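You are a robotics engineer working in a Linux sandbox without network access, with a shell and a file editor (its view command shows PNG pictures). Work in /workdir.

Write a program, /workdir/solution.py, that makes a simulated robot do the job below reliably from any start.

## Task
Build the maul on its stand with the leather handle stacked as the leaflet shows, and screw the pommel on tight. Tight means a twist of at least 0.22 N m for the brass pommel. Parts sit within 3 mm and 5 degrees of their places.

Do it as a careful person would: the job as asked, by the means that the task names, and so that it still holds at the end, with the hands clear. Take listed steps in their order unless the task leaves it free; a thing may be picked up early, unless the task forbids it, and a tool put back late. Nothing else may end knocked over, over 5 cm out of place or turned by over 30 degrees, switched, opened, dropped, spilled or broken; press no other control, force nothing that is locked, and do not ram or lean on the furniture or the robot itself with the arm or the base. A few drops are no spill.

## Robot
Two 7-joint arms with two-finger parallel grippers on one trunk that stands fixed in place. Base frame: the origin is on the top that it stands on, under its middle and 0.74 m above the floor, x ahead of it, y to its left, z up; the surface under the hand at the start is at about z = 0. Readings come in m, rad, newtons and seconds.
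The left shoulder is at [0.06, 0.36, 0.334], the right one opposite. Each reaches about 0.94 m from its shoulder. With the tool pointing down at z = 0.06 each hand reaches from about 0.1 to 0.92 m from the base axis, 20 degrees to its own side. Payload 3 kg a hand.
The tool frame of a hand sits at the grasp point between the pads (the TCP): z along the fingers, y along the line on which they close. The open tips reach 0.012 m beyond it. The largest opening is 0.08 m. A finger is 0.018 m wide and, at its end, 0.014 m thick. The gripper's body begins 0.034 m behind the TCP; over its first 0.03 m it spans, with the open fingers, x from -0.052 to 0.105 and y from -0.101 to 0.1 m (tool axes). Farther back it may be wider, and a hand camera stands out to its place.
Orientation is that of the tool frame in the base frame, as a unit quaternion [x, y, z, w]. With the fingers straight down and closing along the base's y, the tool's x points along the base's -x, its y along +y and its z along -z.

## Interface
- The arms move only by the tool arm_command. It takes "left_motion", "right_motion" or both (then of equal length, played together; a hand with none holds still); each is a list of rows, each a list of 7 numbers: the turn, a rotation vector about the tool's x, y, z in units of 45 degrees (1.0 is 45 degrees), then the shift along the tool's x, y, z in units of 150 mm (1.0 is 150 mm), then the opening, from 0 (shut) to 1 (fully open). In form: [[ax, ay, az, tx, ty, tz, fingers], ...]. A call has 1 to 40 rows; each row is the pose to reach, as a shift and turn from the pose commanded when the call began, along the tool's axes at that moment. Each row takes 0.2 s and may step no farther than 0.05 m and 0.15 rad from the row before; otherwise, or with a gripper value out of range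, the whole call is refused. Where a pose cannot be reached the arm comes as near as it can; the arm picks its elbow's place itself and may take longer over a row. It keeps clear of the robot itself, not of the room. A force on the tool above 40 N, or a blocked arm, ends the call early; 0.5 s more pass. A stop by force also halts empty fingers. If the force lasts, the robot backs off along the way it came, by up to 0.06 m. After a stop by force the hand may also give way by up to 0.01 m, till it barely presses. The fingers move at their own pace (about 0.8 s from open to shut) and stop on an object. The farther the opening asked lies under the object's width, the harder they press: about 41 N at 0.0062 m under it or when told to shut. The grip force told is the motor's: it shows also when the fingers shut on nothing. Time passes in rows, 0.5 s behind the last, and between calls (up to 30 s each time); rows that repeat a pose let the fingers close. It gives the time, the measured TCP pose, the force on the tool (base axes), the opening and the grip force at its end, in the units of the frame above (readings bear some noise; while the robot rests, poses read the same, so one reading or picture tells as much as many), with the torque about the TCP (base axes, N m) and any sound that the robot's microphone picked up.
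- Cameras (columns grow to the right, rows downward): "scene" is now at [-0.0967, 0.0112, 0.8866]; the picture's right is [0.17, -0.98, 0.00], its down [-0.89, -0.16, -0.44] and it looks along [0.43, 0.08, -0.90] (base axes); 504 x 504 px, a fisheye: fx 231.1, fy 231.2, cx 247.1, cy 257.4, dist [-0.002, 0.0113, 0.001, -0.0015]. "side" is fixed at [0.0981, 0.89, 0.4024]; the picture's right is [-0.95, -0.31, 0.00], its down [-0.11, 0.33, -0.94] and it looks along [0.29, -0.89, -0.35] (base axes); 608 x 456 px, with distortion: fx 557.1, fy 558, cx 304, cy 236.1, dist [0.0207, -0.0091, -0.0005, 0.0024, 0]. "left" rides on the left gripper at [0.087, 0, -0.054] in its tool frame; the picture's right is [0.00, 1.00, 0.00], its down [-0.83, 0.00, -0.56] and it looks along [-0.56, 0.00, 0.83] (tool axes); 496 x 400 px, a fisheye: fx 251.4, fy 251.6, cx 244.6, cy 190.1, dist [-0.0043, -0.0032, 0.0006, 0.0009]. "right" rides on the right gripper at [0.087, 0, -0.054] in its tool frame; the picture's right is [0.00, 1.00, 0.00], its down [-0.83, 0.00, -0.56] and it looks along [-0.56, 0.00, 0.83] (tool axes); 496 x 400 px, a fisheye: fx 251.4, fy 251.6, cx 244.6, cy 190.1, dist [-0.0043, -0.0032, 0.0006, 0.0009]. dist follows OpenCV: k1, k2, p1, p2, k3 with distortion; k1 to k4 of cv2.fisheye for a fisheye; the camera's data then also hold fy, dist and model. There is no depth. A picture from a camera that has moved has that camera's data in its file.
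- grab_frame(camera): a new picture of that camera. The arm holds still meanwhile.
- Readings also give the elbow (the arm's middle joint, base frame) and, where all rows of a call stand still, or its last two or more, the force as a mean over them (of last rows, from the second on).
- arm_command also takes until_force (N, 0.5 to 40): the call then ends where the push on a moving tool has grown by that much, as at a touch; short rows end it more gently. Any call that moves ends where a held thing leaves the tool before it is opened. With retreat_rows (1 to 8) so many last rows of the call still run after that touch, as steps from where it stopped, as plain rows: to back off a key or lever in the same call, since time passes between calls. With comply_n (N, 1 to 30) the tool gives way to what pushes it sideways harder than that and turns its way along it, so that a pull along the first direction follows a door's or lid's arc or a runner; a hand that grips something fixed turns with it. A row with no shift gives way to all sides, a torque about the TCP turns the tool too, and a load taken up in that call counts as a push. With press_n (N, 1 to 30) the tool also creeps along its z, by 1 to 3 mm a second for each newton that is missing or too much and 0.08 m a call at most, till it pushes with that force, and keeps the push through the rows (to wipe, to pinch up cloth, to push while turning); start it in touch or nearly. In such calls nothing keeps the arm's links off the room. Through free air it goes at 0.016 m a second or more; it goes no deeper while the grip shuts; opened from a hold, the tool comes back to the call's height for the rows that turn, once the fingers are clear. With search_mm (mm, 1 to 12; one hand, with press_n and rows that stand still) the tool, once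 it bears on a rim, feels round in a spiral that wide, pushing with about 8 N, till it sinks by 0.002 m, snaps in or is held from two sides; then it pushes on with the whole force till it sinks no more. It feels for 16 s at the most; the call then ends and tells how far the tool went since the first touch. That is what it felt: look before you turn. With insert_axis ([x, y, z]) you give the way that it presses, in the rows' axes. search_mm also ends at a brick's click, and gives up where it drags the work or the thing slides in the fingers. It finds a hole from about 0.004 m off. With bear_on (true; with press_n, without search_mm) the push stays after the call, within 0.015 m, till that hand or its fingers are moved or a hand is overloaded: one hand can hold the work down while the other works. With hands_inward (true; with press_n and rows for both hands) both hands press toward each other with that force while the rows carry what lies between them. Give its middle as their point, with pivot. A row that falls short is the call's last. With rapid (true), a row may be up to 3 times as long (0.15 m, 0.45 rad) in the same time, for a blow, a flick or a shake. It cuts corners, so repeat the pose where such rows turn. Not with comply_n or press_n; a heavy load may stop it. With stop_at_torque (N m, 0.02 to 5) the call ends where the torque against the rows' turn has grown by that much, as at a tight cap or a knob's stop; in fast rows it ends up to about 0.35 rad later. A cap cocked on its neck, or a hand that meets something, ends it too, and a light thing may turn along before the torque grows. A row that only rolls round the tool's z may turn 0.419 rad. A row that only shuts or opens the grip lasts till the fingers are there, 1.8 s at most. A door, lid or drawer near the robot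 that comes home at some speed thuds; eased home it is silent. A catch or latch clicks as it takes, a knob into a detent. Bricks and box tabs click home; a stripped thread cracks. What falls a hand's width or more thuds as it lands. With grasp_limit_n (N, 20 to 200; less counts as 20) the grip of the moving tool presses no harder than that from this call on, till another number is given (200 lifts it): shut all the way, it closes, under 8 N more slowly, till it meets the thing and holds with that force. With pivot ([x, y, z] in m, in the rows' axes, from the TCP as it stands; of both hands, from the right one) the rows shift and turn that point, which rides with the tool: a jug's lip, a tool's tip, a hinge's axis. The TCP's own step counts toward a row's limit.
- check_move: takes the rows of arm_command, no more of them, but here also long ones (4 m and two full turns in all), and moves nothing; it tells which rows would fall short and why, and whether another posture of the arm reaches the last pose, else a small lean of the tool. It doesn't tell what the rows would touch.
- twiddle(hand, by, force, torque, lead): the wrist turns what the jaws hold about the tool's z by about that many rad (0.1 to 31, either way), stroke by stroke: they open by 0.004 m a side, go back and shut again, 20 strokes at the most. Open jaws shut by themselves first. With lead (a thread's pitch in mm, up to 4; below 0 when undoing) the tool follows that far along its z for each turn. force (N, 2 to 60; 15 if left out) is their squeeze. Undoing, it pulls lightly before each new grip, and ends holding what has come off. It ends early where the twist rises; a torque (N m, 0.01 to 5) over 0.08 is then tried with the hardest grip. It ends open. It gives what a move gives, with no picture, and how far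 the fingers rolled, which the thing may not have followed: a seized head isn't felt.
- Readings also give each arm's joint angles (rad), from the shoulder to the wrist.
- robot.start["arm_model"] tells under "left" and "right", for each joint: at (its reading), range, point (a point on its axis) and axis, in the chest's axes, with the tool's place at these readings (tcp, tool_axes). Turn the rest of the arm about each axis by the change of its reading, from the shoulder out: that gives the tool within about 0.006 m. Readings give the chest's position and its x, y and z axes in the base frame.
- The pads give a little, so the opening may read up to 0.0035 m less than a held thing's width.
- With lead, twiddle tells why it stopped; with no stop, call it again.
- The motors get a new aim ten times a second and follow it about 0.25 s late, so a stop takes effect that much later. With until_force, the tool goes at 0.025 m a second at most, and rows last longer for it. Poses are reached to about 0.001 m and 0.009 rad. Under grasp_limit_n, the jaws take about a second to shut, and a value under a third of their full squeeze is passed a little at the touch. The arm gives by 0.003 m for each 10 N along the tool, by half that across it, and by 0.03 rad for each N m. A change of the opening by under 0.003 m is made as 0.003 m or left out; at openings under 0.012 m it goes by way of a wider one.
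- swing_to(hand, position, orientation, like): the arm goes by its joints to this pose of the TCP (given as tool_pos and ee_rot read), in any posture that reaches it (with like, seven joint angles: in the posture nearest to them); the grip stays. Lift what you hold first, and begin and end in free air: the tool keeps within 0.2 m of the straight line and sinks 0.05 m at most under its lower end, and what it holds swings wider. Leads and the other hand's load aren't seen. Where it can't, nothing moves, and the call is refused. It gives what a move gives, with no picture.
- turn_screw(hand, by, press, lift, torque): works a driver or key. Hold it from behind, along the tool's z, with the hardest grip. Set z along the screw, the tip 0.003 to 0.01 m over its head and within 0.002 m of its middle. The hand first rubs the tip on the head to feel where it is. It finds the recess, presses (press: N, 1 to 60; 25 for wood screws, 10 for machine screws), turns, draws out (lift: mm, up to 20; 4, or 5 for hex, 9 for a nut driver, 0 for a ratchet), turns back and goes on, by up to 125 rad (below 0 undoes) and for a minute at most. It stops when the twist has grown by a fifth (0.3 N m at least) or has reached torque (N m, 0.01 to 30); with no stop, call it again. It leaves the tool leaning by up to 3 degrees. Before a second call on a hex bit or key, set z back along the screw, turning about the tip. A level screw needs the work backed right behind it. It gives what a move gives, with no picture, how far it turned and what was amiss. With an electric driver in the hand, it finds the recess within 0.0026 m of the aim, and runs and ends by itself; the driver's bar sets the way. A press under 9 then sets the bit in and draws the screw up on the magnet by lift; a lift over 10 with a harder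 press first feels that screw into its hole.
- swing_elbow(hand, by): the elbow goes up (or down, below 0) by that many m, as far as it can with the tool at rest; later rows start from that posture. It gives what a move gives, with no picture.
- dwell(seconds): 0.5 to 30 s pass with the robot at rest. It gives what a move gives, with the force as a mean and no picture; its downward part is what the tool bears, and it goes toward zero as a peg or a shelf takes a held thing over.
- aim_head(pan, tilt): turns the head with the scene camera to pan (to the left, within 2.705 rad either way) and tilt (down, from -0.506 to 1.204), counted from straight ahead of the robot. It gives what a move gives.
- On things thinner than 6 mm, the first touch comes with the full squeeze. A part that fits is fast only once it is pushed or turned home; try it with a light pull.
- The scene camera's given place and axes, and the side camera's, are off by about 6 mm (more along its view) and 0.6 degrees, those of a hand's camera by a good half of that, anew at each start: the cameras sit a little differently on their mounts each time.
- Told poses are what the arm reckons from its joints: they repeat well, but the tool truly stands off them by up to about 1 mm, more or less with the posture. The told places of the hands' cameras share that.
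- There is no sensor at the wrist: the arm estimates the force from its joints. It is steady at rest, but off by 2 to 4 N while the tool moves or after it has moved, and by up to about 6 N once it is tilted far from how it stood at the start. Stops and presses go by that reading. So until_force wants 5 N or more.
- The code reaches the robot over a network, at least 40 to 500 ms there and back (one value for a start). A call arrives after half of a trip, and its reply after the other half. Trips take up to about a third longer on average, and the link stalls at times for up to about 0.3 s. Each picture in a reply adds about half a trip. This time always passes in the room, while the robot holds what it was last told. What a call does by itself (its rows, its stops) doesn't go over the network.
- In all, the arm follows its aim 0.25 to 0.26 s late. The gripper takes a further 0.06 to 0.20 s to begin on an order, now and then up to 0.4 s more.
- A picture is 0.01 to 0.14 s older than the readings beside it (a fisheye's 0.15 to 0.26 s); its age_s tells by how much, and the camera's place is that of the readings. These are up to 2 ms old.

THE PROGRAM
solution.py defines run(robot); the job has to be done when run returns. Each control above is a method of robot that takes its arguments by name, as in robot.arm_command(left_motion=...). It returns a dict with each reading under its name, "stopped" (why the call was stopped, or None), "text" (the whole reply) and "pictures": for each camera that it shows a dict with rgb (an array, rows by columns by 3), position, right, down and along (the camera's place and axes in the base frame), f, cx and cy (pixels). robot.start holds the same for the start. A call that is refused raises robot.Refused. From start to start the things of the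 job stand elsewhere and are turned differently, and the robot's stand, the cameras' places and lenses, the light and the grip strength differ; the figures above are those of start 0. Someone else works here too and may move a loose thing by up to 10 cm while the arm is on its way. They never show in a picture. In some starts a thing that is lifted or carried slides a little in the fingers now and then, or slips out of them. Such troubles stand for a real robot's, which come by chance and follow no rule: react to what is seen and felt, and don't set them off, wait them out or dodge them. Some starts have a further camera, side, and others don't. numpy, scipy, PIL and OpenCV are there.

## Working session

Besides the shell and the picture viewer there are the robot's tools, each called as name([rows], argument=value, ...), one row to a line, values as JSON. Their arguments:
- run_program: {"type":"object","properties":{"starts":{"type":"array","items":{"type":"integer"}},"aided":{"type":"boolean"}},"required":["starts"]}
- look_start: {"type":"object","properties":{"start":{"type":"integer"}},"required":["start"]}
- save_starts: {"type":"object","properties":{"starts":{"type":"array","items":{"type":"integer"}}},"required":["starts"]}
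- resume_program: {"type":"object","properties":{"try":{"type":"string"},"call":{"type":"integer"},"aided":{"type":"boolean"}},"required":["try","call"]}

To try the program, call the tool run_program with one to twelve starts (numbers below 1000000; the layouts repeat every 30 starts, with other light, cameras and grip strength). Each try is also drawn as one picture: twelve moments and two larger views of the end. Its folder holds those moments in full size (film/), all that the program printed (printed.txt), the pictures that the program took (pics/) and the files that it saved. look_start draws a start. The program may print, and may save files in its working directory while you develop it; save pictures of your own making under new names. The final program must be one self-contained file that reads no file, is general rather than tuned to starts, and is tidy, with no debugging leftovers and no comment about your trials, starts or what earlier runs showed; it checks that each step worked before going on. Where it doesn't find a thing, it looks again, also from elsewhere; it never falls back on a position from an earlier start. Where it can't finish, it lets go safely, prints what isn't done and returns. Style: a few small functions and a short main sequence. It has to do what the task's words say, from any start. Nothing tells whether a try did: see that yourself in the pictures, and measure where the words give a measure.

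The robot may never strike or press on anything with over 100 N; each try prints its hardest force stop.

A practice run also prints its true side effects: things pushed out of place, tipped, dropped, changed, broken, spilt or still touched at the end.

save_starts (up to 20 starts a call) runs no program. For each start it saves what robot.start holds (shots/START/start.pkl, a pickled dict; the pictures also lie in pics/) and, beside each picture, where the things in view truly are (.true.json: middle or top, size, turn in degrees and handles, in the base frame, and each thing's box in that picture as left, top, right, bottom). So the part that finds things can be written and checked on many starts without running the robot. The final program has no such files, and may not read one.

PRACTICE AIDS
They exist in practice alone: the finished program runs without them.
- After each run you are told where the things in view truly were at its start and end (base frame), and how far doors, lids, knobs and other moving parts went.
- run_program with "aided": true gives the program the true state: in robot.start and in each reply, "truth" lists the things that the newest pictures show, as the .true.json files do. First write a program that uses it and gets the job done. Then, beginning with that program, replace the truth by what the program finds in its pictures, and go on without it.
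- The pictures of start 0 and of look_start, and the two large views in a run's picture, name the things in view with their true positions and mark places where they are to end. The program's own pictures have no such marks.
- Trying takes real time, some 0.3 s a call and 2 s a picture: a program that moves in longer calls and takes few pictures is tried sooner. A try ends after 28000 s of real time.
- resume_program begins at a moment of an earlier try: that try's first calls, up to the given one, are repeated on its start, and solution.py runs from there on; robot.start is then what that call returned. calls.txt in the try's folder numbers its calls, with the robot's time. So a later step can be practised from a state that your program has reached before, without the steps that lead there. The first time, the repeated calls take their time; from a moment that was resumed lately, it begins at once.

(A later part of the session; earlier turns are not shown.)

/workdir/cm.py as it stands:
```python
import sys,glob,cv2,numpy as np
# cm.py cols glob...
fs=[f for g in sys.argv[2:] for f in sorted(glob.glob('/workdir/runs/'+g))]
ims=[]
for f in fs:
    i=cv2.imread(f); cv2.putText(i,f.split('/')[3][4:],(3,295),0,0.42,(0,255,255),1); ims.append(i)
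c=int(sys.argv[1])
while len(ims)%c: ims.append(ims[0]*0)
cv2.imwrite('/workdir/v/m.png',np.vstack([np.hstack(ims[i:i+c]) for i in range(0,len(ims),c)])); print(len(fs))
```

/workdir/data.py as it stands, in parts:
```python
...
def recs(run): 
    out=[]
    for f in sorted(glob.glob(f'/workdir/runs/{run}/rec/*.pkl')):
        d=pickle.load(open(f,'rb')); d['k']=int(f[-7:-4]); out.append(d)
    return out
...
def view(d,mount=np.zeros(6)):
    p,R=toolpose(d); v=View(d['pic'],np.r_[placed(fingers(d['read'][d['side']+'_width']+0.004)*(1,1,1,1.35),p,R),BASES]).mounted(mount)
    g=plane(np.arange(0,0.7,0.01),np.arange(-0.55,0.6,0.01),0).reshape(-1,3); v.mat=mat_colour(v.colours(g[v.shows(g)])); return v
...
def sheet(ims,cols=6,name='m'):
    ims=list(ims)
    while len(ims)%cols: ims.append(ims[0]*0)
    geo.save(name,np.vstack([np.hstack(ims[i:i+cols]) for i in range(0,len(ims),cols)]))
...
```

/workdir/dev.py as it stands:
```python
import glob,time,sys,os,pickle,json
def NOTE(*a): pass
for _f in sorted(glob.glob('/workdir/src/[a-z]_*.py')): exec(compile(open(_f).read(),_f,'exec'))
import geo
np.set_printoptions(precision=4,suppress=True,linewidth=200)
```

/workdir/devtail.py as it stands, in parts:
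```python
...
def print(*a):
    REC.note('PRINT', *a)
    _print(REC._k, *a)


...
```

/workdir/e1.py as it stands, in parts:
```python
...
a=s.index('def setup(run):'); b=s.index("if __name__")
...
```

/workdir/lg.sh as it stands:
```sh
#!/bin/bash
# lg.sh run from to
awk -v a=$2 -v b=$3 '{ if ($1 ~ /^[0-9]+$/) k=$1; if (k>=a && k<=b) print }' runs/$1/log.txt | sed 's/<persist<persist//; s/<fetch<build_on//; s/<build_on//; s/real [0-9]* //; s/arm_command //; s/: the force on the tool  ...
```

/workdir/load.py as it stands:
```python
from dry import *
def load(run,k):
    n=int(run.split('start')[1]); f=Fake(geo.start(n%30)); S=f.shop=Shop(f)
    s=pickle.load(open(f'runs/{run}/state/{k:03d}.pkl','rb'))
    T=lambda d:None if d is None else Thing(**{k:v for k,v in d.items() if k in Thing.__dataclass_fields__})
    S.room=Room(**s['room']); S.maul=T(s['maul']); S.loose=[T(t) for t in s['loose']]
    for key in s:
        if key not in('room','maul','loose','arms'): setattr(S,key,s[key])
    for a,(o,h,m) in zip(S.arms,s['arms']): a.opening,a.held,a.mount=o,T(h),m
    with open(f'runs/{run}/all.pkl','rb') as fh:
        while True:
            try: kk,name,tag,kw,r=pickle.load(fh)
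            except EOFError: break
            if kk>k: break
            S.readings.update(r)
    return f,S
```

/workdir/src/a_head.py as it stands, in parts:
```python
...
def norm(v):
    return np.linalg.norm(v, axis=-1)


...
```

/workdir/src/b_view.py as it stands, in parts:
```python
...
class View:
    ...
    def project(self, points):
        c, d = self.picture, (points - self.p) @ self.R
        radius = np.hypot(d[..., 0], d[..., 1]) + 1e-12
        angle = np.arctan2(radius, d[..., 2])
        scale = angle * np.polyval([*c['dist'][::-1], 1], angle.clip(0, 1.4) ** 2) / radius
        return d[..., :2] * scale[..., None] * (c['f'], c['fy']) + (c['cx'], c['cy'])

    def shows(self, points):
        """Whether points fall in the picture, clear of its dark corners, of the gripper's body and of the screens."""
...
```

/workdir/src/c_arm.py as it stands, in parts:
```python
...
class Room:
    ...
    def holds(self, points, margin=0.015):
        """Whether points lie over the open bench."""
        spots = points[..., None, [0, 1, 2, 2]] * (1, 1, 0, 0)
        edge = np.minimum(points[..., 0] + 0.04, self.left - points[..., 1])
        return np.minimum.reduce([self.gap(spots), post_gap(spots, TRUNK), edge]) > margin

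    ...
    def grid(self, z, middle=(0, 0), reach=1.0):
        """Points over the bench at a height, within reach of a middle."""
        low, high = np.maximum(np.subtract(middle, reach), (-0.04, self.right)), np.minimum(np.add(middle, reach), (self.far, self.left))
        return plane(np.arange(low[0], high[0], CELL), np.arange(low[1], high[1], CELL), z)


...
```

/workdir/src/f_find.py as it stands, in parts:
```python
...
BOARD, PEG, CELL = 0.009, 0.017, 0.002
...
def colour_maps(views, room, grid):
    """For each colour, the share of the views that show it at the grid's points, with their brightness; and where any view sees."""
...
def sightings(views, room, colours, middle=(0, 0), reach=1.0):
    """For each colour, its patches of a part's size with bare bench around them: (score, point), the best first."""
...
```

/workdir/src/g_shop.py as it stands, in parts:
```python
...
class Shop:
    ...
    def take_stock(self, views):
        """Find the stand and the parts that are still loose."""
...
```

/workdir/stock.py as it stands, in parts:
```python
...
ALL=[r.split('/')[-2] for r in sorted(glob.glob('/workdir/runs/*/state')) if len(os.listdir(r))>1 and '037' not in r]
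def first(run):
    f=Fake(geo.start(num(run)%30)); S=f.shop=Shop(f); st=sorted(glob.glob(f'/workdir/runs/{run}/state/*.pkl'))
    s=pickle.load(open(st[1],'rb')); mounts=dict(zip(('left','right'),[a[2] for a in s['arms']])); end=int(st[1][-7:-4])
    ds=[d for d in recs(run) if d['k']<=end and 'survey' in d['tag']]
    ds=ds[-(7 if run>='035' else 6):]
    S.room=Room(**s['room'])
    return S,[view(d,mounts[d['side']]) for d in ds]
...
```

```bash
cd /workdir && ./lg.sh 040_start207 50 97 250; ls runs/040_start207/pics | tail -40 | grep png
```

```text
50 PIC left look<look_at<calibrate<prepare
   NOTE 50 calib left [ 1.693 -0.09   2.697 -7.382 13.651 -4.728] [stand p[ 0.2569 -0.0245 -0.0001] tilt0.0 sc0.62 err[0.1 0.5 0.6]] [0.712 0.799 0.746 0.747]
   NOTE 50 hollow False -0.07904062
   NOTE 50 rolled pommel 0.507 0.419 [ 0.369 -0.371  0.027]
   NOTE 50 hollow False -0.28536463
   NOTE 50 rolled pommel 0.544 0.396 [0.32  0.197 0.027]
   NOTE 50 hollow True -0.04004658
   NOTE 50 rolled pommel 0.391 0.389 [0.355 0.386 0.027]
   NOTE 50 rolled black disc 0.422 0.28 [0.024 0.017 0.017]
   NOTE 50 rolled tan disc 0.539 0.404 [ 0.333 -0.42   0.026]
   NOTE 50 rolled tan disc 0.294 0.329 [0.623 0.469 0.017]
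STEP 50 build_on rod
51 t=115.5 swing_to left swing_straight<swing<take_up<approach<pick [0.3081, 0.0537, 0.1465] w 0.0799 F [-0.5, -0.1, 0.5] q [0.581, -0.03, 0.309, 2.63, 0.028, 0.709, 0.763]   
52 t=117.4 swing_to left swing_straight<swing<take_up<approach<pick [0.4271, 0.3694, 0.2733] w 0.0799 F [-0.8, -0.4, 0.9] q [0.119, -0.147, -0.176, 2.353, 0.051, 1.456, 0.131]   
53 t=118.6 dwell right take_up<approach<pick [0.4295, -0.3237, 0.4237] w 0.0799 F [0.2, 0.2, -0.1] q   {'seconds': 0.5} 
54 PIC left look<approach<pick
55 t=120.4 left move<reach<approach<pick [0.3783, 0.3951, 0.243] w 0.0502 F [0.9, -1.1, 2.6] q    
56 PIC left look<approach<pick
   NOTE 56 seen rod [rod p[0.3541 0.3906 0.0099] tilt0.2 sc0.57 err[-0.4  0.5 -0.4]] [rod p[0.3539 0.3905 0.0108] tilt0.2 sc0.86 err[-0.2  0.6 -1.3]] 0.5
57 t=125.8 left move<reach<pick [0.37, 0.3931, 0.2245] w 0.0241 F [0.0, -1.3, 2.0] q    
58 t=128.0 left move<reach<pick [0.3547, 0.3905, 0.1984] w 0.0241 F [-0.5, -1.5, 2.1] q   {'until_force': 8} 
59 t=129.1 left grip<pick [0.3547, 0.3905, 0.1985] w 0.0096 F [-0.6, -1.3, 2.2] q    
60 t=130.6 left move<pick [0.3689, 0.3945, 0.2253] w 0.0089 F [0.4, -0.3, -1.6] q    
61 t=132.3 left move<pick [0.3696, 0.3934, 0.2847] w 0.0089 F [-0.1, -1.4, -1.6] q    
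62 t=134.8 swing_to left swing_straight<swing<take_up<present<put_on [0.3724, 0.2267, 0.4631] w 0.0089 F [0.1, -0.1, -1.1] q [0.099, -0.522, 0.124, 2.217, 0.269, 1.73, 0.429]   
63 t=136.8 swing_to left swing_straight<swing<take_up<present<put_on [0.3056, -0.0398, 0.2332] w 0.0089 F [2.0, 0.9, 11.7] q [0.684, 0.14, 0.229, 2.136, 0.271, 1.312, 0.503]   
64 t=138.0 dwell right take_up<present<put_on [0.4294, -0.3239, 0.4237] w 0.0799 F [0.7, 0.0, -0.3] q   {'seconds': 0.5} 
65 PIC left look<measure<put_on
   NOTE 65 measure left [rod p[ 0.3072 -0.0374  0.0425] tilt0.5 sc0.34 err[ -7.5   3.  -17. ]] [stand p[ 0.2565 -0.0245  0.    ] tilt0.0 sc0.75 err[0.5 0.5 0.5]]
   NOTE 65 prior [rod p[ 0.3065 -0.0392  0.0446] tilt0.4 sc0.86 err[ -6.9   4.5 -19.1]]
66 t=140.1 left move<reach<put_on [0.2554, -0.0254, 0.2309] w 0.0092 F [-0.7, 0.4, 13.9] q    
67 t=141.2 left move<put_on [0.2567, -0.0267, 0.227] w 0.0096 F [-3.0, 2.6, 29.2] q    
68 t=144.3 left move<put_on [0.2555, -0.0257, 0.2059] w 0.0092 F [-3.9, 3.5, 28.3] q   {'until_force': 6} 
   NOTE 68 lowered rod [-0.5    0.172 15.211] [-3.9  3.5 28.3]
69 t=146.3 left grip [0.2547, -0.0259, 0.2069] w 0.03 F [-0.3, -0.7, 2.3] q    
70 t=148.6 left move<reach [0.2543, -0.0243, 0.265] w 0.03 F [-1.5, -0.4, -0.1] q    
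PRINT the left hand fell short; trying again
71 t=149.7 left move<raise_hands<let_go [0.2545, -0.025, 0.285] w 0.03 F [0.0, -0.2, 0.6] q    
72 t=152.0 swing_to left swing_straight<swing<raise_hands<let_go [0.4298, 0.3239, 0.4245] w 0.03 F [-0.8, 0.1, -0.2] q [-0.168, -0.401, 0.211, 2.197, 0.087, 1.639, 0.009]   
73 t=153.5 swing_to left swing_straight<swing<take_up<look_at<survey [0.4997, 0.3902, 0.3092] w 0.03 F [0.1, -0.6, 1.5] q [-0.499, -0.159, 0.422, 2.257, 0.044, 1.285, -0.105]   
74 t=154.7 dwell right take_up<look_at<survey [0.4296, -0.3238, 0.4236] w 0.0799 F [0.3, -0.4, 0.2] q   {'seconds': 0.5} 
75 PIC left look<look_at<survey
76 t=156.6 swing_to left swing_straight<swing<take_up<look_at<survey [0.3527, 0.4495, 0.3033] w 0.03 F [-0.3, 0.7, 1.1] q [-0.239, -0.506, 0.101, 2.621, -0.232, 1.384, -0.597]   
77 t=157.8 dwell right take_up<look_at<survey [0.4295, -0.3237, 0.4237] w 0.0799 F [0.3, -0.3, 0.7] q   {'seconds': 0.5} 
78 PIC left look<look_at<survey
79 t=160.0 swing_to left swing_straight<swing<take_up<look_at<survey [0.3003, 0.1898, 0.3093] w 0.03 F [-0.1, -0.2, 0.6] q [0.401, -0.658, 0.253, 2.695, 0.042, 1.318, -0.482]   
80 t=161.2 dwell right take_up<look_at<survey [0.4295, -0.3238, 0.4237] w 0.0799 F [0.2, -0.3, 0.7] q   {'seconds': 0.5} 
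81 PIC left look<look_at<survey
82 t=163.4 swing_to left swing_straight<swing<take_up<look_at<survey [0.4302, 0.3245, 0.4238] w 0.03 F [-0.9, -0.2, 1.0] q [-0.162, -0.4, 0.206, 2.197, 0.086, 1.637, 0.014]   
83 t=164.8 swing_to right swing_straight<swing<take_up<look_at<survey [0.3827, -0.4012, 0.3031] w 0.0799 F [-0.6, 1.0, -0.6] q [-0.269, -0.377, 0.056, 2.501, 0.155, 1.452, 0.246]   
84 t=166.0 dwell right take_up<look_at<survey [0.3826, -0.4009, 0.3033] w 0.0799 F [-0.8, 1.2, -0.4] q   {'seconds': 0.5} 
85 PIC right look<look_at<survey
86 t=168.6 swing_to right swing_straight<swing<take_up<look_at<survey [0.229, -0.1244, 0.3032] w 0.0799 F [-0.1, -1.9, -0.5] q [0.567, -0.546, 0.216, 2.632, 0.309, 1.463, 0.368]   
87 t=169.8 dwell right take_up<look_at<survey [0.2294, -0.1247, 0.3031] w 0.0799 F [-0.2, -2.0, -0.5] q   {'seconds': 0.5} 
88 PIC right look<look_at<survey
89 t=172.3 swing_to right swing_straight<swing<take_up<look_at<survey [0.4002, -0.0483, 0.3037] w 0.0799 F [0.6, -1.5, 0.4] q [0.829, -0.026, 0.03, 2.149, -0.293, 1.381, -0.607]   
90 t=173.5 dwell right take_up<look_at<survey [0.3999, -0.0486, 0.3038] w 0.0799 F [0.6, -1.4, 0.6] q   {'seconds': 0.5} 
91 PIC right look<look_at<survey
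92 t=176.4 swing_to right swing_straight<swing<take_up<look_at<survey [0.5376, -0.3306, 0.5087] w 0.0799 F [0.2, -0.5, -0.6] q [0.01, -0.454, 0.136, 2.194, -0.318, 1.087, -1.119]   
93 t=177.9 swing_to right swing_straight<swing<take_up<look_at<survey [0.5491, -0.3166, 0.3033] w 0.0799 F [0.2, -2.7, 0.4] q [-0.119, -0.199, 0.307, 2.421, -0.51, 0.82, -1.571]   
94 t=179.1 dwell right take_up<look_at<survey [0.549, -0.317, 0.3032] w 0.0799 F [0.0, -2.8, 0.8] q   {'seconds': 0.5} 
95 PIC right look<look_at<survey
   NOTE 95 hollow False -0.0017073154
   NOTE 95 rolled pommel 0.484 0.426 [ 0.369 -0.364  0.026]
   NOTE 95 hollow False -0.1539705
   NOTE 95 rolled pommel 0.536 0.463 [0.314 0.197 0.027]
   NOTE 95 rolled tan disc 0.391 0.347 [0.61  0.463 0.016]
PRINT no rod in view; trying again
96 t=198.4 swing_to right swing_straight<swing<raise_hands<let_go [0.4298, -0.3239, 0.4241] w 0.0799 F [0.2, 0.3, 0.8] q [-0.188, -0.401, 0.229, 2.196, 0.093, 1.641, 0.003]   
97 t=200.8 swing_to left swing_straight<swing<take_up<look_at<survey [0.5238, 0.386, 0.3094] w 0.03 F [-0.2, -1.1, 0.2] q [0.227, -0.176, -0.351, 2.309, 0.192, 1.103, 1.096]   
094_left.png
098_left.png
102_right.png
106_right.png
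109_right.png
114_right.png
119_left.png
122_left.png
126_left.png
130_right.png
133_right.png
137_right.png
141_right.png
146_left.png
149_left.png
152_left.png
157_right.png
160_right.png
163_right.png
167_right.png
```

View /workdir/runs/040_start207/film.png

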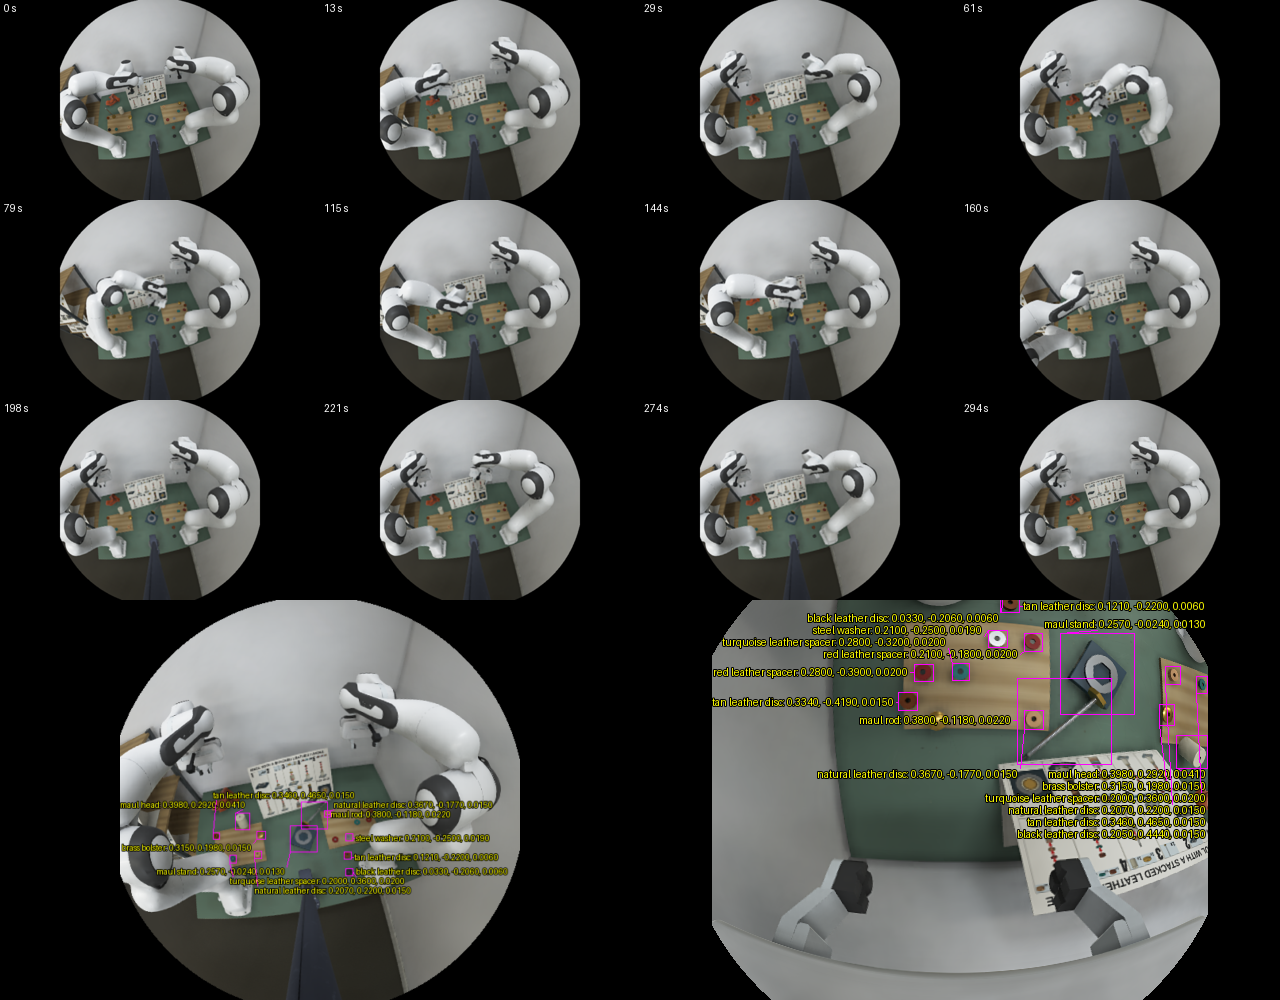

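```bash
cd /workdir && cat data.py | head -60; cat stock.py; ls runs/040_start207/rec | tr '\n' ' '; python cm.py 4 '040_start207/crops/065*' '040_start207/crops/056*'
```

```text
from dev import *
BASES=np.concatenate([balls((.06,.36,.0),(.06,.36,.34),6,.085),balls((.06,-.36,.0),(.06,-.36,.34),6,.085),balls((-.04,0,0),(-.04,0,.4),8,.06)])
def recs(run): 
    out=[]
    for f in sorted(glob.glob(f'/workdir/runs/{run}/rec/*.pkl')):
        d=pickle.load(open(f,'rb')); d['k']=int(f[-7:-4]); out.append(d)
    return out
def toolpose(d): return np.array(d['read'][d['side']+'_tool_pos']),Rotation.from_quat(d['read'][d['side']+'_ee_rot']).as_matrix()
def view(d,mount=np.zeros(6)):
    p,R=toolpose(d); v=View(d['pic'],np.r_[placed(fingers(d['read'][d['side']+'_width']+0.004)*(1,1,1,1.35),p,R),BASES]).mounted(mount)
    g=plane(np.arange(0,0.7,0.01),np.arange(-0.55,0.6,0.01),0).reshape(-1,3); v.mat=mat_colour(v.colours(g[v.shows(g)])); return v
def roomof(run): return find_room(View(geo.start(num(run)%30)['pictures']['scene']))
def things(s): return json.load(open(sorted(glob.glob(f'/workdir/shots/{s%30}/pics/*scene*.true.json'))[0]))['things']
RUNS=[os.path.basename(r) for r in sorted(glob.glob('/workdir/runs/01[01]_*'))]
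def num(run): return int(run.split('start')[1])
def crop(v,shape,p,R,size=60,k=5,label=''):
    pts,n=contour(v,shape,p,R); uv=v.project(p+pts@R.T); 
    if len(uv): c=(uv.min(0)+uv.max(0))/2; size=max(np.ptp(uv,axis=0).max()*0.65,20)
    else: c=v.project(p); size=40
    k=150/size; M=np.array([[-k,0,150+k*c[0]],[0,-k,150+k*c[1]]])
    im=cv2.warpAffine(v.picture['rgb'],M,(300,300),flags=cv2.INTER_CUBIC)
    for u in uv: cv2.circle(im,tuple(((M@[*u,1])*16).astype(int).tolist()),14,(255,0,255),-1,cv2.LINE_AA,4)
    for i,l in enumerate(label.split('\n')): cv2.putText(im,l,(3,13+14*i),0,0.42,(255,255,0),1)
    return im
def sheet(ims,cols=6,name='m'):
    ims=list(ims)
    while len(ims)%cols: ims.append(ims[0]*0)
    geo.save(name,np.vstack([np.hstack(ims[i:i+cols]) for i in range(0,len(ims),cols)]))
def calls(run):
    f=open(f'/workdir/runs/{run}/all.pkl','rb'); out=[]
    while True:
        try: out.append(pickle.load(f))
        except EOFError: return out
from dry import *
import dev
NAMES={'maul rod':'rod','maul head':'head','brass bolster':'bolster','steel washer':'washer'}
def truth(n):
    out=[]
    for t in things(n):
        if 'stand' in t['name']: continue
        out.append((NAMES.get(t['name'],t['name'].replace(' leather','')),np.array(t['centre'])))
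    return out
ALL=[r.split('/')[-2] for r in sorted(glob.glob('/workdir/runs/*/state')) if len(os.listdir(r))>1 and '037' not in r]
def first(run):
    f=Fake(geo.start(num(run)%30)); S=f.shop=Shop(f); st=sorted(glob.glob(f'/workdir/runs/{run}/state/*.pkl'))
    s=pickle.load(open(st[1],'rb')); mounts=dict(zip(('left','right'),[a[2] for a in s['arms']])); end=int(st[1][-7:-4])
    ds=[d for d in recs(run) if d['k']<=end and 'survey' in d['tag']]
    ds=ds[-(7 if run>='035' else 6):]
    S.room=Room(**s['room'])
    return S,[view(d,mounts[d['side']]) for d in ds]
if __name__=='__main__':
  for run in ALL[int(sys.argv[1])::int(sys.argv[2])]:
    t0=time.time(); S,V=first(run); S.take_stock(V); T=truth(num(run)); bad=[]; low=[]
    for kind,c in T:
        m=[t for t in S.loose if t.kind==kind and norm((t.p+t.axis*t.height/2-c)[:2])<(0.03 if kind=='rod' else 0.012)]
        if not m: bad.append((kind,c.round(2).tolist(),[t.kind for t in S.loose if norm((t.p-c)[:2])<0.02]))
        elif m[0].lies and kind!='rod': bad.append((kind,'ROLLED'))
        elif m[0].score<0.68: low.append((kind,round(m[0].score,2)))
    bad+=[('pommel ROLLED') for t in S.loose if t.kind=='pommel' and t.lies]
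    print(run,'BAD' if bad else '',bad,low,'%.0fs'%(time.time()-t0),flush=True)
005.pkl 008.pkl 011.pkl 015.pkl 018.pkl 021.pkl 024.pkl 028.pkl 031.pkl 034.pkl 037.pkl 041.pkl 044.pkl 047.pkl 050.pkl 054.pkl 056.pkl 065.pkl 075.pkl 078.pkl 081.pkl 085.pkl 088.pkl 091.pkl 095.pkl 099.pkl 102.pkl 105.pkl 109.pkl 112.pkl 115.pkl 119.pkl 123.pkl 126.pkl 129.pkl 133.pkl 136.pkl 139.pkl 142.pkl 4
```

View /workdir/v/m.png

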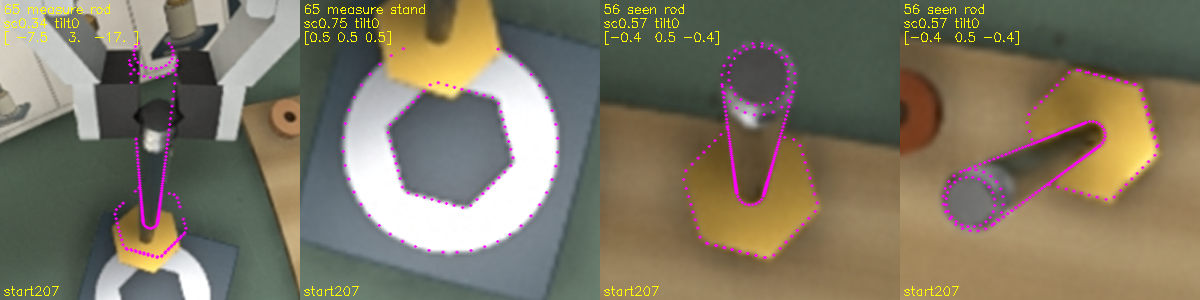

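```bash
cd /workdir && cat > q9.py <<'EOF'
from load import *
run='040_start207'
f,S=load(run,50)
mounts={a.side:a.mount for a in S.arms}
R=recs(run)
ims=[]
for lo,hi in ((75,95),(99,119),(123,142)):
    V=[view(d,mounts[d['side']]) for d in R if lo<=d['k']<=hi]
    S.take_stock(V)
    found=sightings(V,S.room,['brass'])['brass']
    print([(round(float(s),2),p.round(3).tolist()) for s,p in found])
    print([(t.kind,t.p.round(3).tolist(),round(t.score,2)) for t in S.loose if t.colour=='brass'])
    if lo==75:
        c=np.array([0.31,-0.06,0.02])
        for v in V:
            if v.shows(c[None])[0]:
                uv=v.project(c); k=2.5; M=np.array([[-k,0,150+k*uv[0]],[0,-k,150+k*uv[1]]]); ims.append(cv2.warpAffine(v.picture['rgb'],M,(300,300),flags=cv2.INTER_CUBIC))
        g=S.room.grid(0.017,(0.31,-0.06),0.15); sh=colour_maps(V,S.room,g)[0]
        ims.append(cv2.resize((np.stack([sh['brass'],sh['mat']+sh['wood'],sh['blue']],-1)*255).clip(0,255).astype(np.uint8),(300,300))[::-1,::-1])
sheet(ims,4)
print([t for t in R[-1]['read']['truth'] if 'rod' in t['name']] if 'truth' in R[-1]['read'] else R[-1].keys())
EOF
python q9.py
```

```text
[(0.94, [0.374, -0.364, 0.017]), (0.89, [0.316, 0.2, 0.017])]
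[('pommel', [0.375, -0.367, 0.009], np.float64(0.77)), ('bolster', [0.315, 0.199, 0.01], np.float64(0.89))]
[(0.88, [0.372, -0.364, 0.017]), (0.82, [0.314, 0.198, 0.017])]
[('pommel', [0.373, -0.364, 0.016], np.float64(0.8)), ('bolster', [0.315, 0.198, 0.01], np.float64(0.88))]
[(0.91, [0.374, -0.364, 0.017]), (0.8, [0.316, 0.2, 0.017])]
[('pommel', [0.375, -0.364, 0.009], np.float64(0.78)), ('bolster', [0.315, 0.198, 0.009], np.float64(0.87))]
[{'name': 'maul rod', 'centre': [0.38, -0.118, 0.022], 'size': [0.044, 0.051, 0.207], 'yaw': -130.0, 'tilt': 100, 'foot_top_z': [-0.028, 0.073]}]
```

View /workdir/v/m.png

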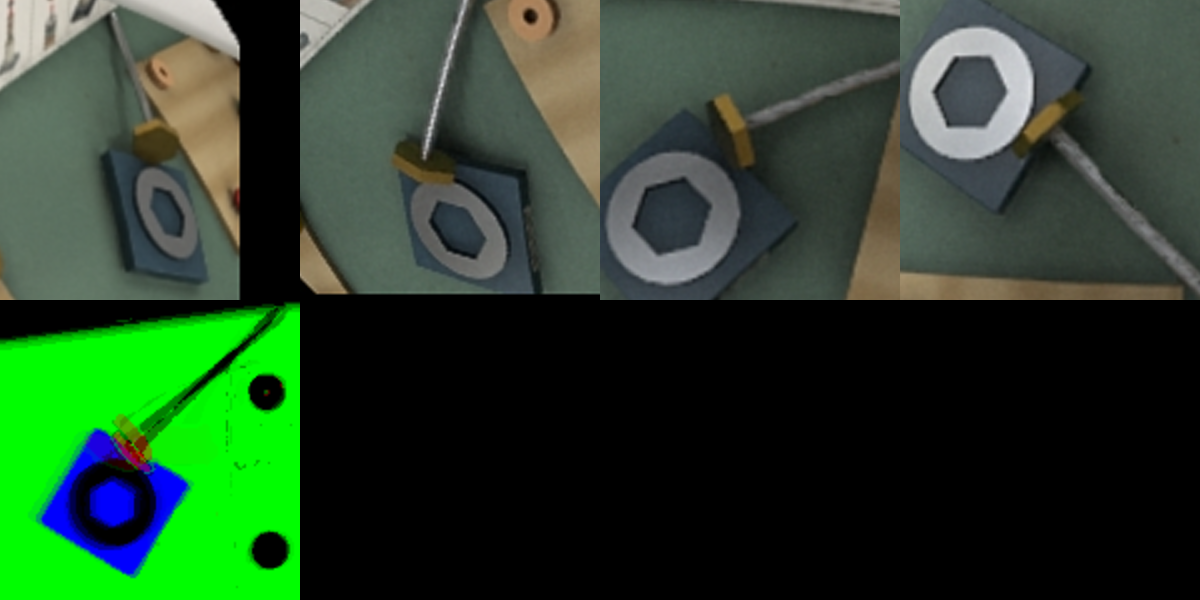

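```bash
cd /workdir && sed -i "s/and '037' not in r\]/and '037' not in r and '038' not in r]/" stock.py && cat > q10.py <<'EOF'
from stock import *
from load import load
cells = np.arange(-45, 46) * CELL
radius=np.hypot(*np.meshgrid(cells, cells))
def cand(V,S,w,blue):
    g=S.room.grid(.017); shares,seen=colour_maps(V,S.room,g); outer=.018
    inside, around = (radius < outer), abs(radius - 1.35 * outer - 0.005) < 0.004
    clutter = 0.5 + 0.5 * seen - shares['mat'] - shares['wood'] + shares['brass']-blue*shares['blue']
    a,b=cv2.filter2D(shares['brass'], -1, inside / inside.sum()),cv2.filter2D(clutter, -1, around / around.sum())
    sc=cv2.GaussianBlur(a-w*b,None,1)*S.room.holds(g); out=[]
    for _ in range(5):
        k=sc.argmax(); p=g.reshape(-1,3)[k]; out.append('%.2f(%.2f,%.2f)@%.2f,%.2f'%(sc.max(),a.flat[k],b.flat[k],p[0],p[1])); sc[norm(g-p)<1.9*outer]=0
    return out
if sys.argv[1]=='0':
  run='040_start207'; f,S=load(run,50); mounts={a.side:a.mount for a in S.arms}; R=recs(run)
  for lo,hi in ((75,95),(99,119),(123,142)):
    V=[view(d,mounts[d['side']]) for d in R if lo<=d['k']<=hi]
    print(cand(V,S,.25,0)[2:],cand(V,S,.6,1)[2:])
for run in ALL[int(sys.argv[1])::2]:
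    S,V=first(run); print(run,' '.join(cand(V,S,.25,0)[2:]),flush=True)
EOF
(timeout 500 python q10.py 0 > /tmp/a.txt 2>&1 & timeout 500 python q10.py 1 > /tmp/b.txt 2>&1; wait); cat /tmp/a.txt /tmp/b.txt
```

```text
['0.21(0.37,0.60)@0.31,-0.05', '0.03(0.04,0.03)@0.31,-0.11', '0.02(0.12,0.43)@0.29,0.18'] ['0.11(0.36,0.40)@0.31,-0.04', '0.02(0.04,0.02)@0.31,-0.10', '0.01(0.01,0.00)@0.18,0.16']
['0.19(0.35,0.61)@0.31,-0.04', '0.03(0.04,0.04)@0.37,0.59', '0.03(0.03,0.00)@0.21,0.44'] ['0.10(0.34,0.39)@0.31,-0.04', '0.03(0.03,0.00)@0.21,0.44', '0.03(0.03,0.00)@0.19,0.16']
['0.19(0.35,0.62)@0.31,-0.04', '0.03(0.06,0.11)@0.37,0.59', '0.03(0.06,0.13)@0.33,0.59'] ['0.10(0.34,0.39)@0.31,-0.04', '0.02(0.02,0.00)@0.21,0.44', '0.02(0.08,0.08)@0.30,-0.10']
019_start0 0.87(0.90,0.08)@0.42,0.30 0.04(0.16,0.49)@0.35,0.44 0.03(0.15,0.46)@0.33,0.38
019_start16 0.82(0.89,0.17)@0.32,0.62 0.02(0.13,0.43)@0.38,0.53 0.01(0.01,0.00)@0.26,0.35
019_start21 0.86(0.91,0.14)@0.37,0.27 0.06(0.17,0.44)@0.44,0.51 0.04(0.16,0.47)@0.44,0.45
019_start4 0.73(0.79,0.16)@0.35,0.37 0.06(0.16,0.42)@0.32,0.35 0.04(0.15,0.47)@0.36,0.34
023_start10 0.53(0.57,0.10)@0.49,0.45 0.03(0.03,0.00)@0.22,0.48 0.02(0.08,0.26)@0.49,0.48
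023_start17 0.61(0.66,0.12)@0.27,0.58 0.01(0.12,0.44)@0.34,0.29 0.01(0.01,0.01)@0.34,0.50
023_start23 0.56(0.60,0.09)@0.49,0.35 0.03(0.03,0.00)@0.26,0.25 0.02(0.03,0.00)@0.23,0.14
023_start5 0.86(0.93,0.19)@0.36,0.24 0.10(0.21,0.47)@0.36,0.20 0.05(0.17,0.49)@0.31,0.45
024_start36 0.54(0.57,0.07)@0.48,0.48 0.02(0.08,0.23)@0.49,0.52 0.02(0.04,0.06)@0.39,0.66
024_start39 0.72(0.74,0.01)@0.26,0.53 0.05(0.16,0.48)@0.36,0.51 0.03(0.05,0.07)@0.40,0.65
024_start42 0.91(1.00,0.27)@0.35,0.35 0.10(0.22,0.51)@0.35,0.32 0.08(0.21,0.54)@0.38,0.33
024_start45 0.89(0.96,0.22)@0.31,0.38 0.07(0.19,0.47)@0.29,0.36 0.05(0.17,0.46)@0.35,0.38
025_start42 0.91(1.00,0.31)@0.35,0.35 0.09(0.22,0.52)@0.35,0.32 0.07(0.21,0.54)@0.38,0.33
025_start50 0.93(1.00,0.21)@0.36,0.38 0.08(0.21,0.52)@0.34,0.35 0.06(0.18,0.52)@0.32,0.39
025_start55 0.82(0.89,0.21)@0.36,0.31 0.05(0.18,0.50)@0.36,0.34 0.04(0.16,0.48)@0.39,0.31
025_start58 0.85(0.92,0.19)@0.36,0.17 0.04(0.15,0.46)@0.35,0.35 0.03(0.15,0.47)@0.40,0.40
026_start38 0.63(0.67,0.08)@0.49,0.38 0.03(0.15,0.45)@0.35,0.39 0.02(0.03,0.00)@0.21,0.42
026_start47 0.43(0.46,0.12)@0.27,0.58 0.01(0.01,0.00)@0.34,0.50 0.01(0.12,0.47)@0.37,0.26
026_start54 0.63(0.67,0.08)@0.36,0.54 0.00(0.00,0.00)@0.21,-0.38 0.00(0.00,0.00)@0.26,0.22
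026_start88 0.85(0.91,0.18)@0.36,0.17 0.05(0.17,0.47)@0.35,0.37 0.04(0.17,0.54)@0.38,0.34
029_start106 0.93(0.99,0.15)@0.31,0.62 0.02(0.02,0.01)@0.34,0.23 0.02(0.02,0.01)@0.24,0.24
029_start49 0.91(0.95,0.10)@0.36,0.33 0.06(0.17,0.44)@0.38,0.30 0.03(0.15,0.45)@0.39,0.35
029_start76 0.90(0.97,0.18)@0.32,0.62 0.02(0.02,0.00)@0.26,0.34 0.01(0.02,0.01)@0.38,0.23
029_start78 0.92(0.98,0.17)@0.36,0.43 0.05(0.17,0.46)@0.39,0.45 0.04(0.16,0.50)@0.34,0.46
031_start128 0.64(0.67,0.08)@0.49,0.38 0.02(0.03,0.00)@0.24,0.22 0.02(0.02,0.00)@0.28,0.22
031_start137 0.74(0.79,0.15)@0.27,0.58 0.03(0.03,0.01)@0.35,0.50 0.02(0.10,0.33)@0.24,0.58
031_start139 0.91(0.95,0.08)@0.36,0.33 0.04(0.15,0.44)@0.38,0.30 0.04(0.14,0.42)@0.38,0.36
031_start148 0.78(0.86,0.19)@0.36,0.17 0.04(0.17,0.50)@0.41,0.35 0.04(0.15,0.45)@0.35,0.35
035_start183 0.56(0.59,0.09)@0.49,0.26 0.03(0.09,0.24)@0.49,0.30 0.00(0.06,0.23)@0.48,0.23
035_start186 0.53(0.57,0.08)@0.48,0.49 0.04(0.04,0.00)@0.22,0.52 0.02(0.02,0.00)@0.27,0.34
035_start192 0.76(0.83,0.23)@0.35,0.35 0.05(0.17,0.46)@0.38,0.36 0.03(0.15,0.46)@0.37,0.32
036_start183 0.56(0.60,0.10)@0.49,0.26 0.04(0.10,0.24)@0.49,0.30 0.02(0.02,0.04)@0.38,0.55
036_start194 0.91(0.93,0.05)@0.37,0.28 0.05(0.16,0.46)@0.37,0.42 0.04(0.17,0.51)@0.40,0.46
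036_start196 0.78(0.84,0.15)@0.32,0.62 0.02(0.02,0.00)@0.24,0.23 0.02(0.02,0.00)@0.33,0.23
036_start198 0.90(0.94,0.01)@0.45,-0.20 0.05(0.17,0.47)@0.36,0.47 0.04(0.16,0.47)@0.34,0.41
036_start201 0.89(0.93,0.08)@0.37,0.27 0.06(0.18,0.45)@0.44,0.51 0.04(0.17,0.53)@0.39,0.50
036_start204 0.68(0.72,0.09)@0.36,0.54 0.02(0.12,0.42)@0.45,0.27 0.01(0.01,0.00)@0.44,0.41
040_start198 0.89(0.93,0.01)@0.45,-0.20 0.06(0.18,0.47)@0.34,0.41 0.06(0.19,0.52)@0.35,0.46
040_start207 0.91(0.94,0.10)@0.31,0.20 0.07(0.18,0.44)@0.33,0.36 0.04(0.16,0.51)@0.33,0.42
040_start226 0.81(0.87,0.16)@0.32,0.62 0.02(0.03,0.00)@0.26,0.35 0.02(0.03,0.02)@0.51,0.64
040_start237 0.94(0.97,0.08)@0.31,0.20 0.08(0.20,0.48)@0.33,0.36 0.04(0.17,0.54)@0.37,0.36
019_start1 0.90(0.93,0.06)@0.44,0.32 0.06(0.16,0.38)@0.44,0.52 0.03(0.04,0.01)@0.24,0.22
019_start2 0.84(0.87,0.11)@0.39,0.28 0.05(0.17,0.47)@0.31,0.41 0.05(0.16,0.48)@0.31,0.47
019_start3 0.55(0.58,0.08)@0.49,0.26 0.04(0.04,0.02)@0.24,0.12 0.04(0.04,0.02)@0.28,0.12
019_start5 0.86(0.92,0.18)@0.36,0.24 0.05(0.16,0.44)@0.36,0.20 0.05(0.17,0.48)@0.31,0.45
023_start14 0.89(0.91,0.07)@0.37,0.28 0.05(0.16,0.47)@0.39,0.47 0.04(0.17,0.52)@0.34,0.48
023_start19 0.93(0.96,0.03)@0.44,0.21 0.04(0.16,0.46)@0.38,0.30 0.03(0.15,0.51)@0.34,0.30
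023_start24 0.65(0.69,0.09)@0.36,0.54 0.03(0.04,0.02)@0.29,0.16 0.03(0.03,0.01)@0.33,0.16
023_start8 0.60(0.63,0.09)@0.49,0.38 0.03(0.06,0.11)@0.45,0.65 0.03(0.03,0.01)@0.29,0.22
024_start37 0.89(0.95,0.20)@0.41,0.43 0.08(0.20,0.48)@0.42,0.47 0.04(0.04,0.02)@0.48,0.65
024_start41 0.82(0.87,0.16)@0.43,0.44 0.04(0.15,0.43)@0.46,0.46 0.02(0.02,0.01)@0.21,0.44
024_start43 0.92(0.97,0.15)@0.32,0.49 0.06(0.18,0.47)@0.34,0.52 0.04(0.16,0.47)@0.34,0.46
024_start48 0.85(0.88,0.01)@0.44,-0.20 0.07(0.20,0.49)@0.36,0.40 0.04(0.16,0.46)@0.34,0.46
025_start45 0.88(0.96,0.24)@0.31,0.38 0.09(0.21,0.47)@0.35,0.38 0.06(0.19,0.49)@0.29,0.36
025_start52 0.89(0.93,0.08)@0.39,0.48 0.04(0.14,0.41)@0.38,0.45 0.04(0.15,0.47)@0.38,0.52
025_start57 0.83(0.86,0.08)@0.31,0.20 0.09(0.21,0.50)@0.33,0.36 0.04(0.17,0.52)@0.32,0.40
025_start59 0.90(0.94,0.01)@0.38,-0.39 0.05(0.15,0.42)@0.35,0.55 0.03(0.04,0.01)@0.33,0.23
026_start46 0.89(0.97,0.17)@0.31,0.62 0.02(0.02,0.00)@0.33,0.23 0.02(0.02,0.00)@0.24,0.23
026_start51 0.88(0.93,0.10)@0.42,0.48 0.05(0.15,0.43)@0.42,0.45 0.04(0.15,0.40)@0.45,0.50
026_start56 0.61(0.64,0.07)@0.47,0.50 0.02(0.02,0.00)@0.25,0.34 0.01(0.01,0.00)@0.33,0.23
026_start89 0.89(0.93,0.08)@0.34,0.52 0.05(0.15,0.40)@0.37,0.54 0.04(0.15,0.44)@0.35,0.48
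029_start107 0.79(0.84,0.14)@0.27,0.58 0.03(0.03,0.02)@0.45,0.64 0.03(0.14,0.44)@0.34,0.22
029_start68 0.65(0.69,0.10)@0.49,0.38 0.03(0.03,0.03)@0.48,0.65 0.03(0.03,0.02)@0.44,0.65
029_start77 0.60(0.64,0.13)@0.27,0.58 0.03(0.10,0.29)@0.24,0.58 0.02(0.13,0.44)@0.34,0.22
029_start84 0.65(0.69,0.09)@0.36,0.54 0.04(0.05,0.01)@0.24,0.17 0.04(0.05,0.02)@0.29,0.17
031_start136 0.85(0.91,0.13)@0.32,0.62 0.02(0.02,0.01)@0.34,0.23 0.02(0.02,0.00)@0.26,0.34
031_start138 0.88(0.92,0.01)@0.44,-0.20 0.05(0.18,0.52)@0.36,0.40 0.03(0.18,0.61)@0.40,0.44
031_start144 0.64(0.68,0.13)@0.36,0.54 0.02(0.12,0.42)@0.45,0.27 0.00(0.00,0.00)@0.38,-0.32
031_start166 0.92(0.99,0.14)@0.32,0.62 0.01(0.01,0.00)@0.26,0.34 0.01(0.01,0.00)@0.33,0.23
035_start185 0.88(0.95,0.21)@0.36,0.24 0.07(0.18,0.46)@0.36,0.20 0.05(0.16,0.46)@0.30,0.45
035_start191 0.81(0.87,0.18)@0.43,0.44 0.04(0.16,0.47)@0.38,0.22 0.03(0.15,0.46)@0.40,0.44
035_start193 0.89(0.94,0.12)@0.32,0.49 0.06(0.17,0.40)@0.34,0.52 0.05(0.15,0.39)@0.34,0.46
036_start185 0.88(0.95,0.22)@0.36,0.24 0.07(0.19,0.46)@0.36,0.20 0.04(0.17,0.53)@0.36,0.45
036_start195 0.84(0.94,0.35)@0.31,0.39 0.10(0.23,0.54)@0.31,0.35 0.10(0.22,0.51)@0.35,0.38
036_start197 0.45(0.49,0.14)@0.27,0.58 0.02(0.13,0.46)@0.34,0.29 0.01(0.02,0.01)@0.36,-0.11
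036_start200 0.93(0.99,0.18)@0.36,0.38 0.06(0.19,0.51)@0.34,0.35 0.04(0.16,0.51)@0.33,0.40
036_start203 0.49(0.53,0.08)@0.50,0.35 0.02(0.03,0.07)@0.37,0.55 0.02(0.13,0.44)@0.41,0.23
036_start215 0.89(0.95,0.17)@0.36,0.24 0.08(0.20,0.49)@0.31,0.45 0.05(0.16,0.45)@0.36,0.20
040_start201 0.90(0.94,0.08)@0.37,0.27 0.06(0.18,0.49)@0.42,0.45 0.03(0.14,0.43)@0.44,0.51
040_start215 0.89(0.95,0.17)@0.36,0.24 0.08(0.20,0.50)@0.31,0.45 0.05(0.16,0.45)@0.36,0.20
040_start234 0.73(0.78,0.11)@0.36,0.54 0.01(0.11,0.43)@0.45,0.27 0.01(0.09,0.33)@0.32,0.54
040_start267 0.92(0.97,0.13)@0.31,0.20 0.05(0.17,0.47)@0.33,0.36 0.04(0.04,0.01)@0.19,0.16
```

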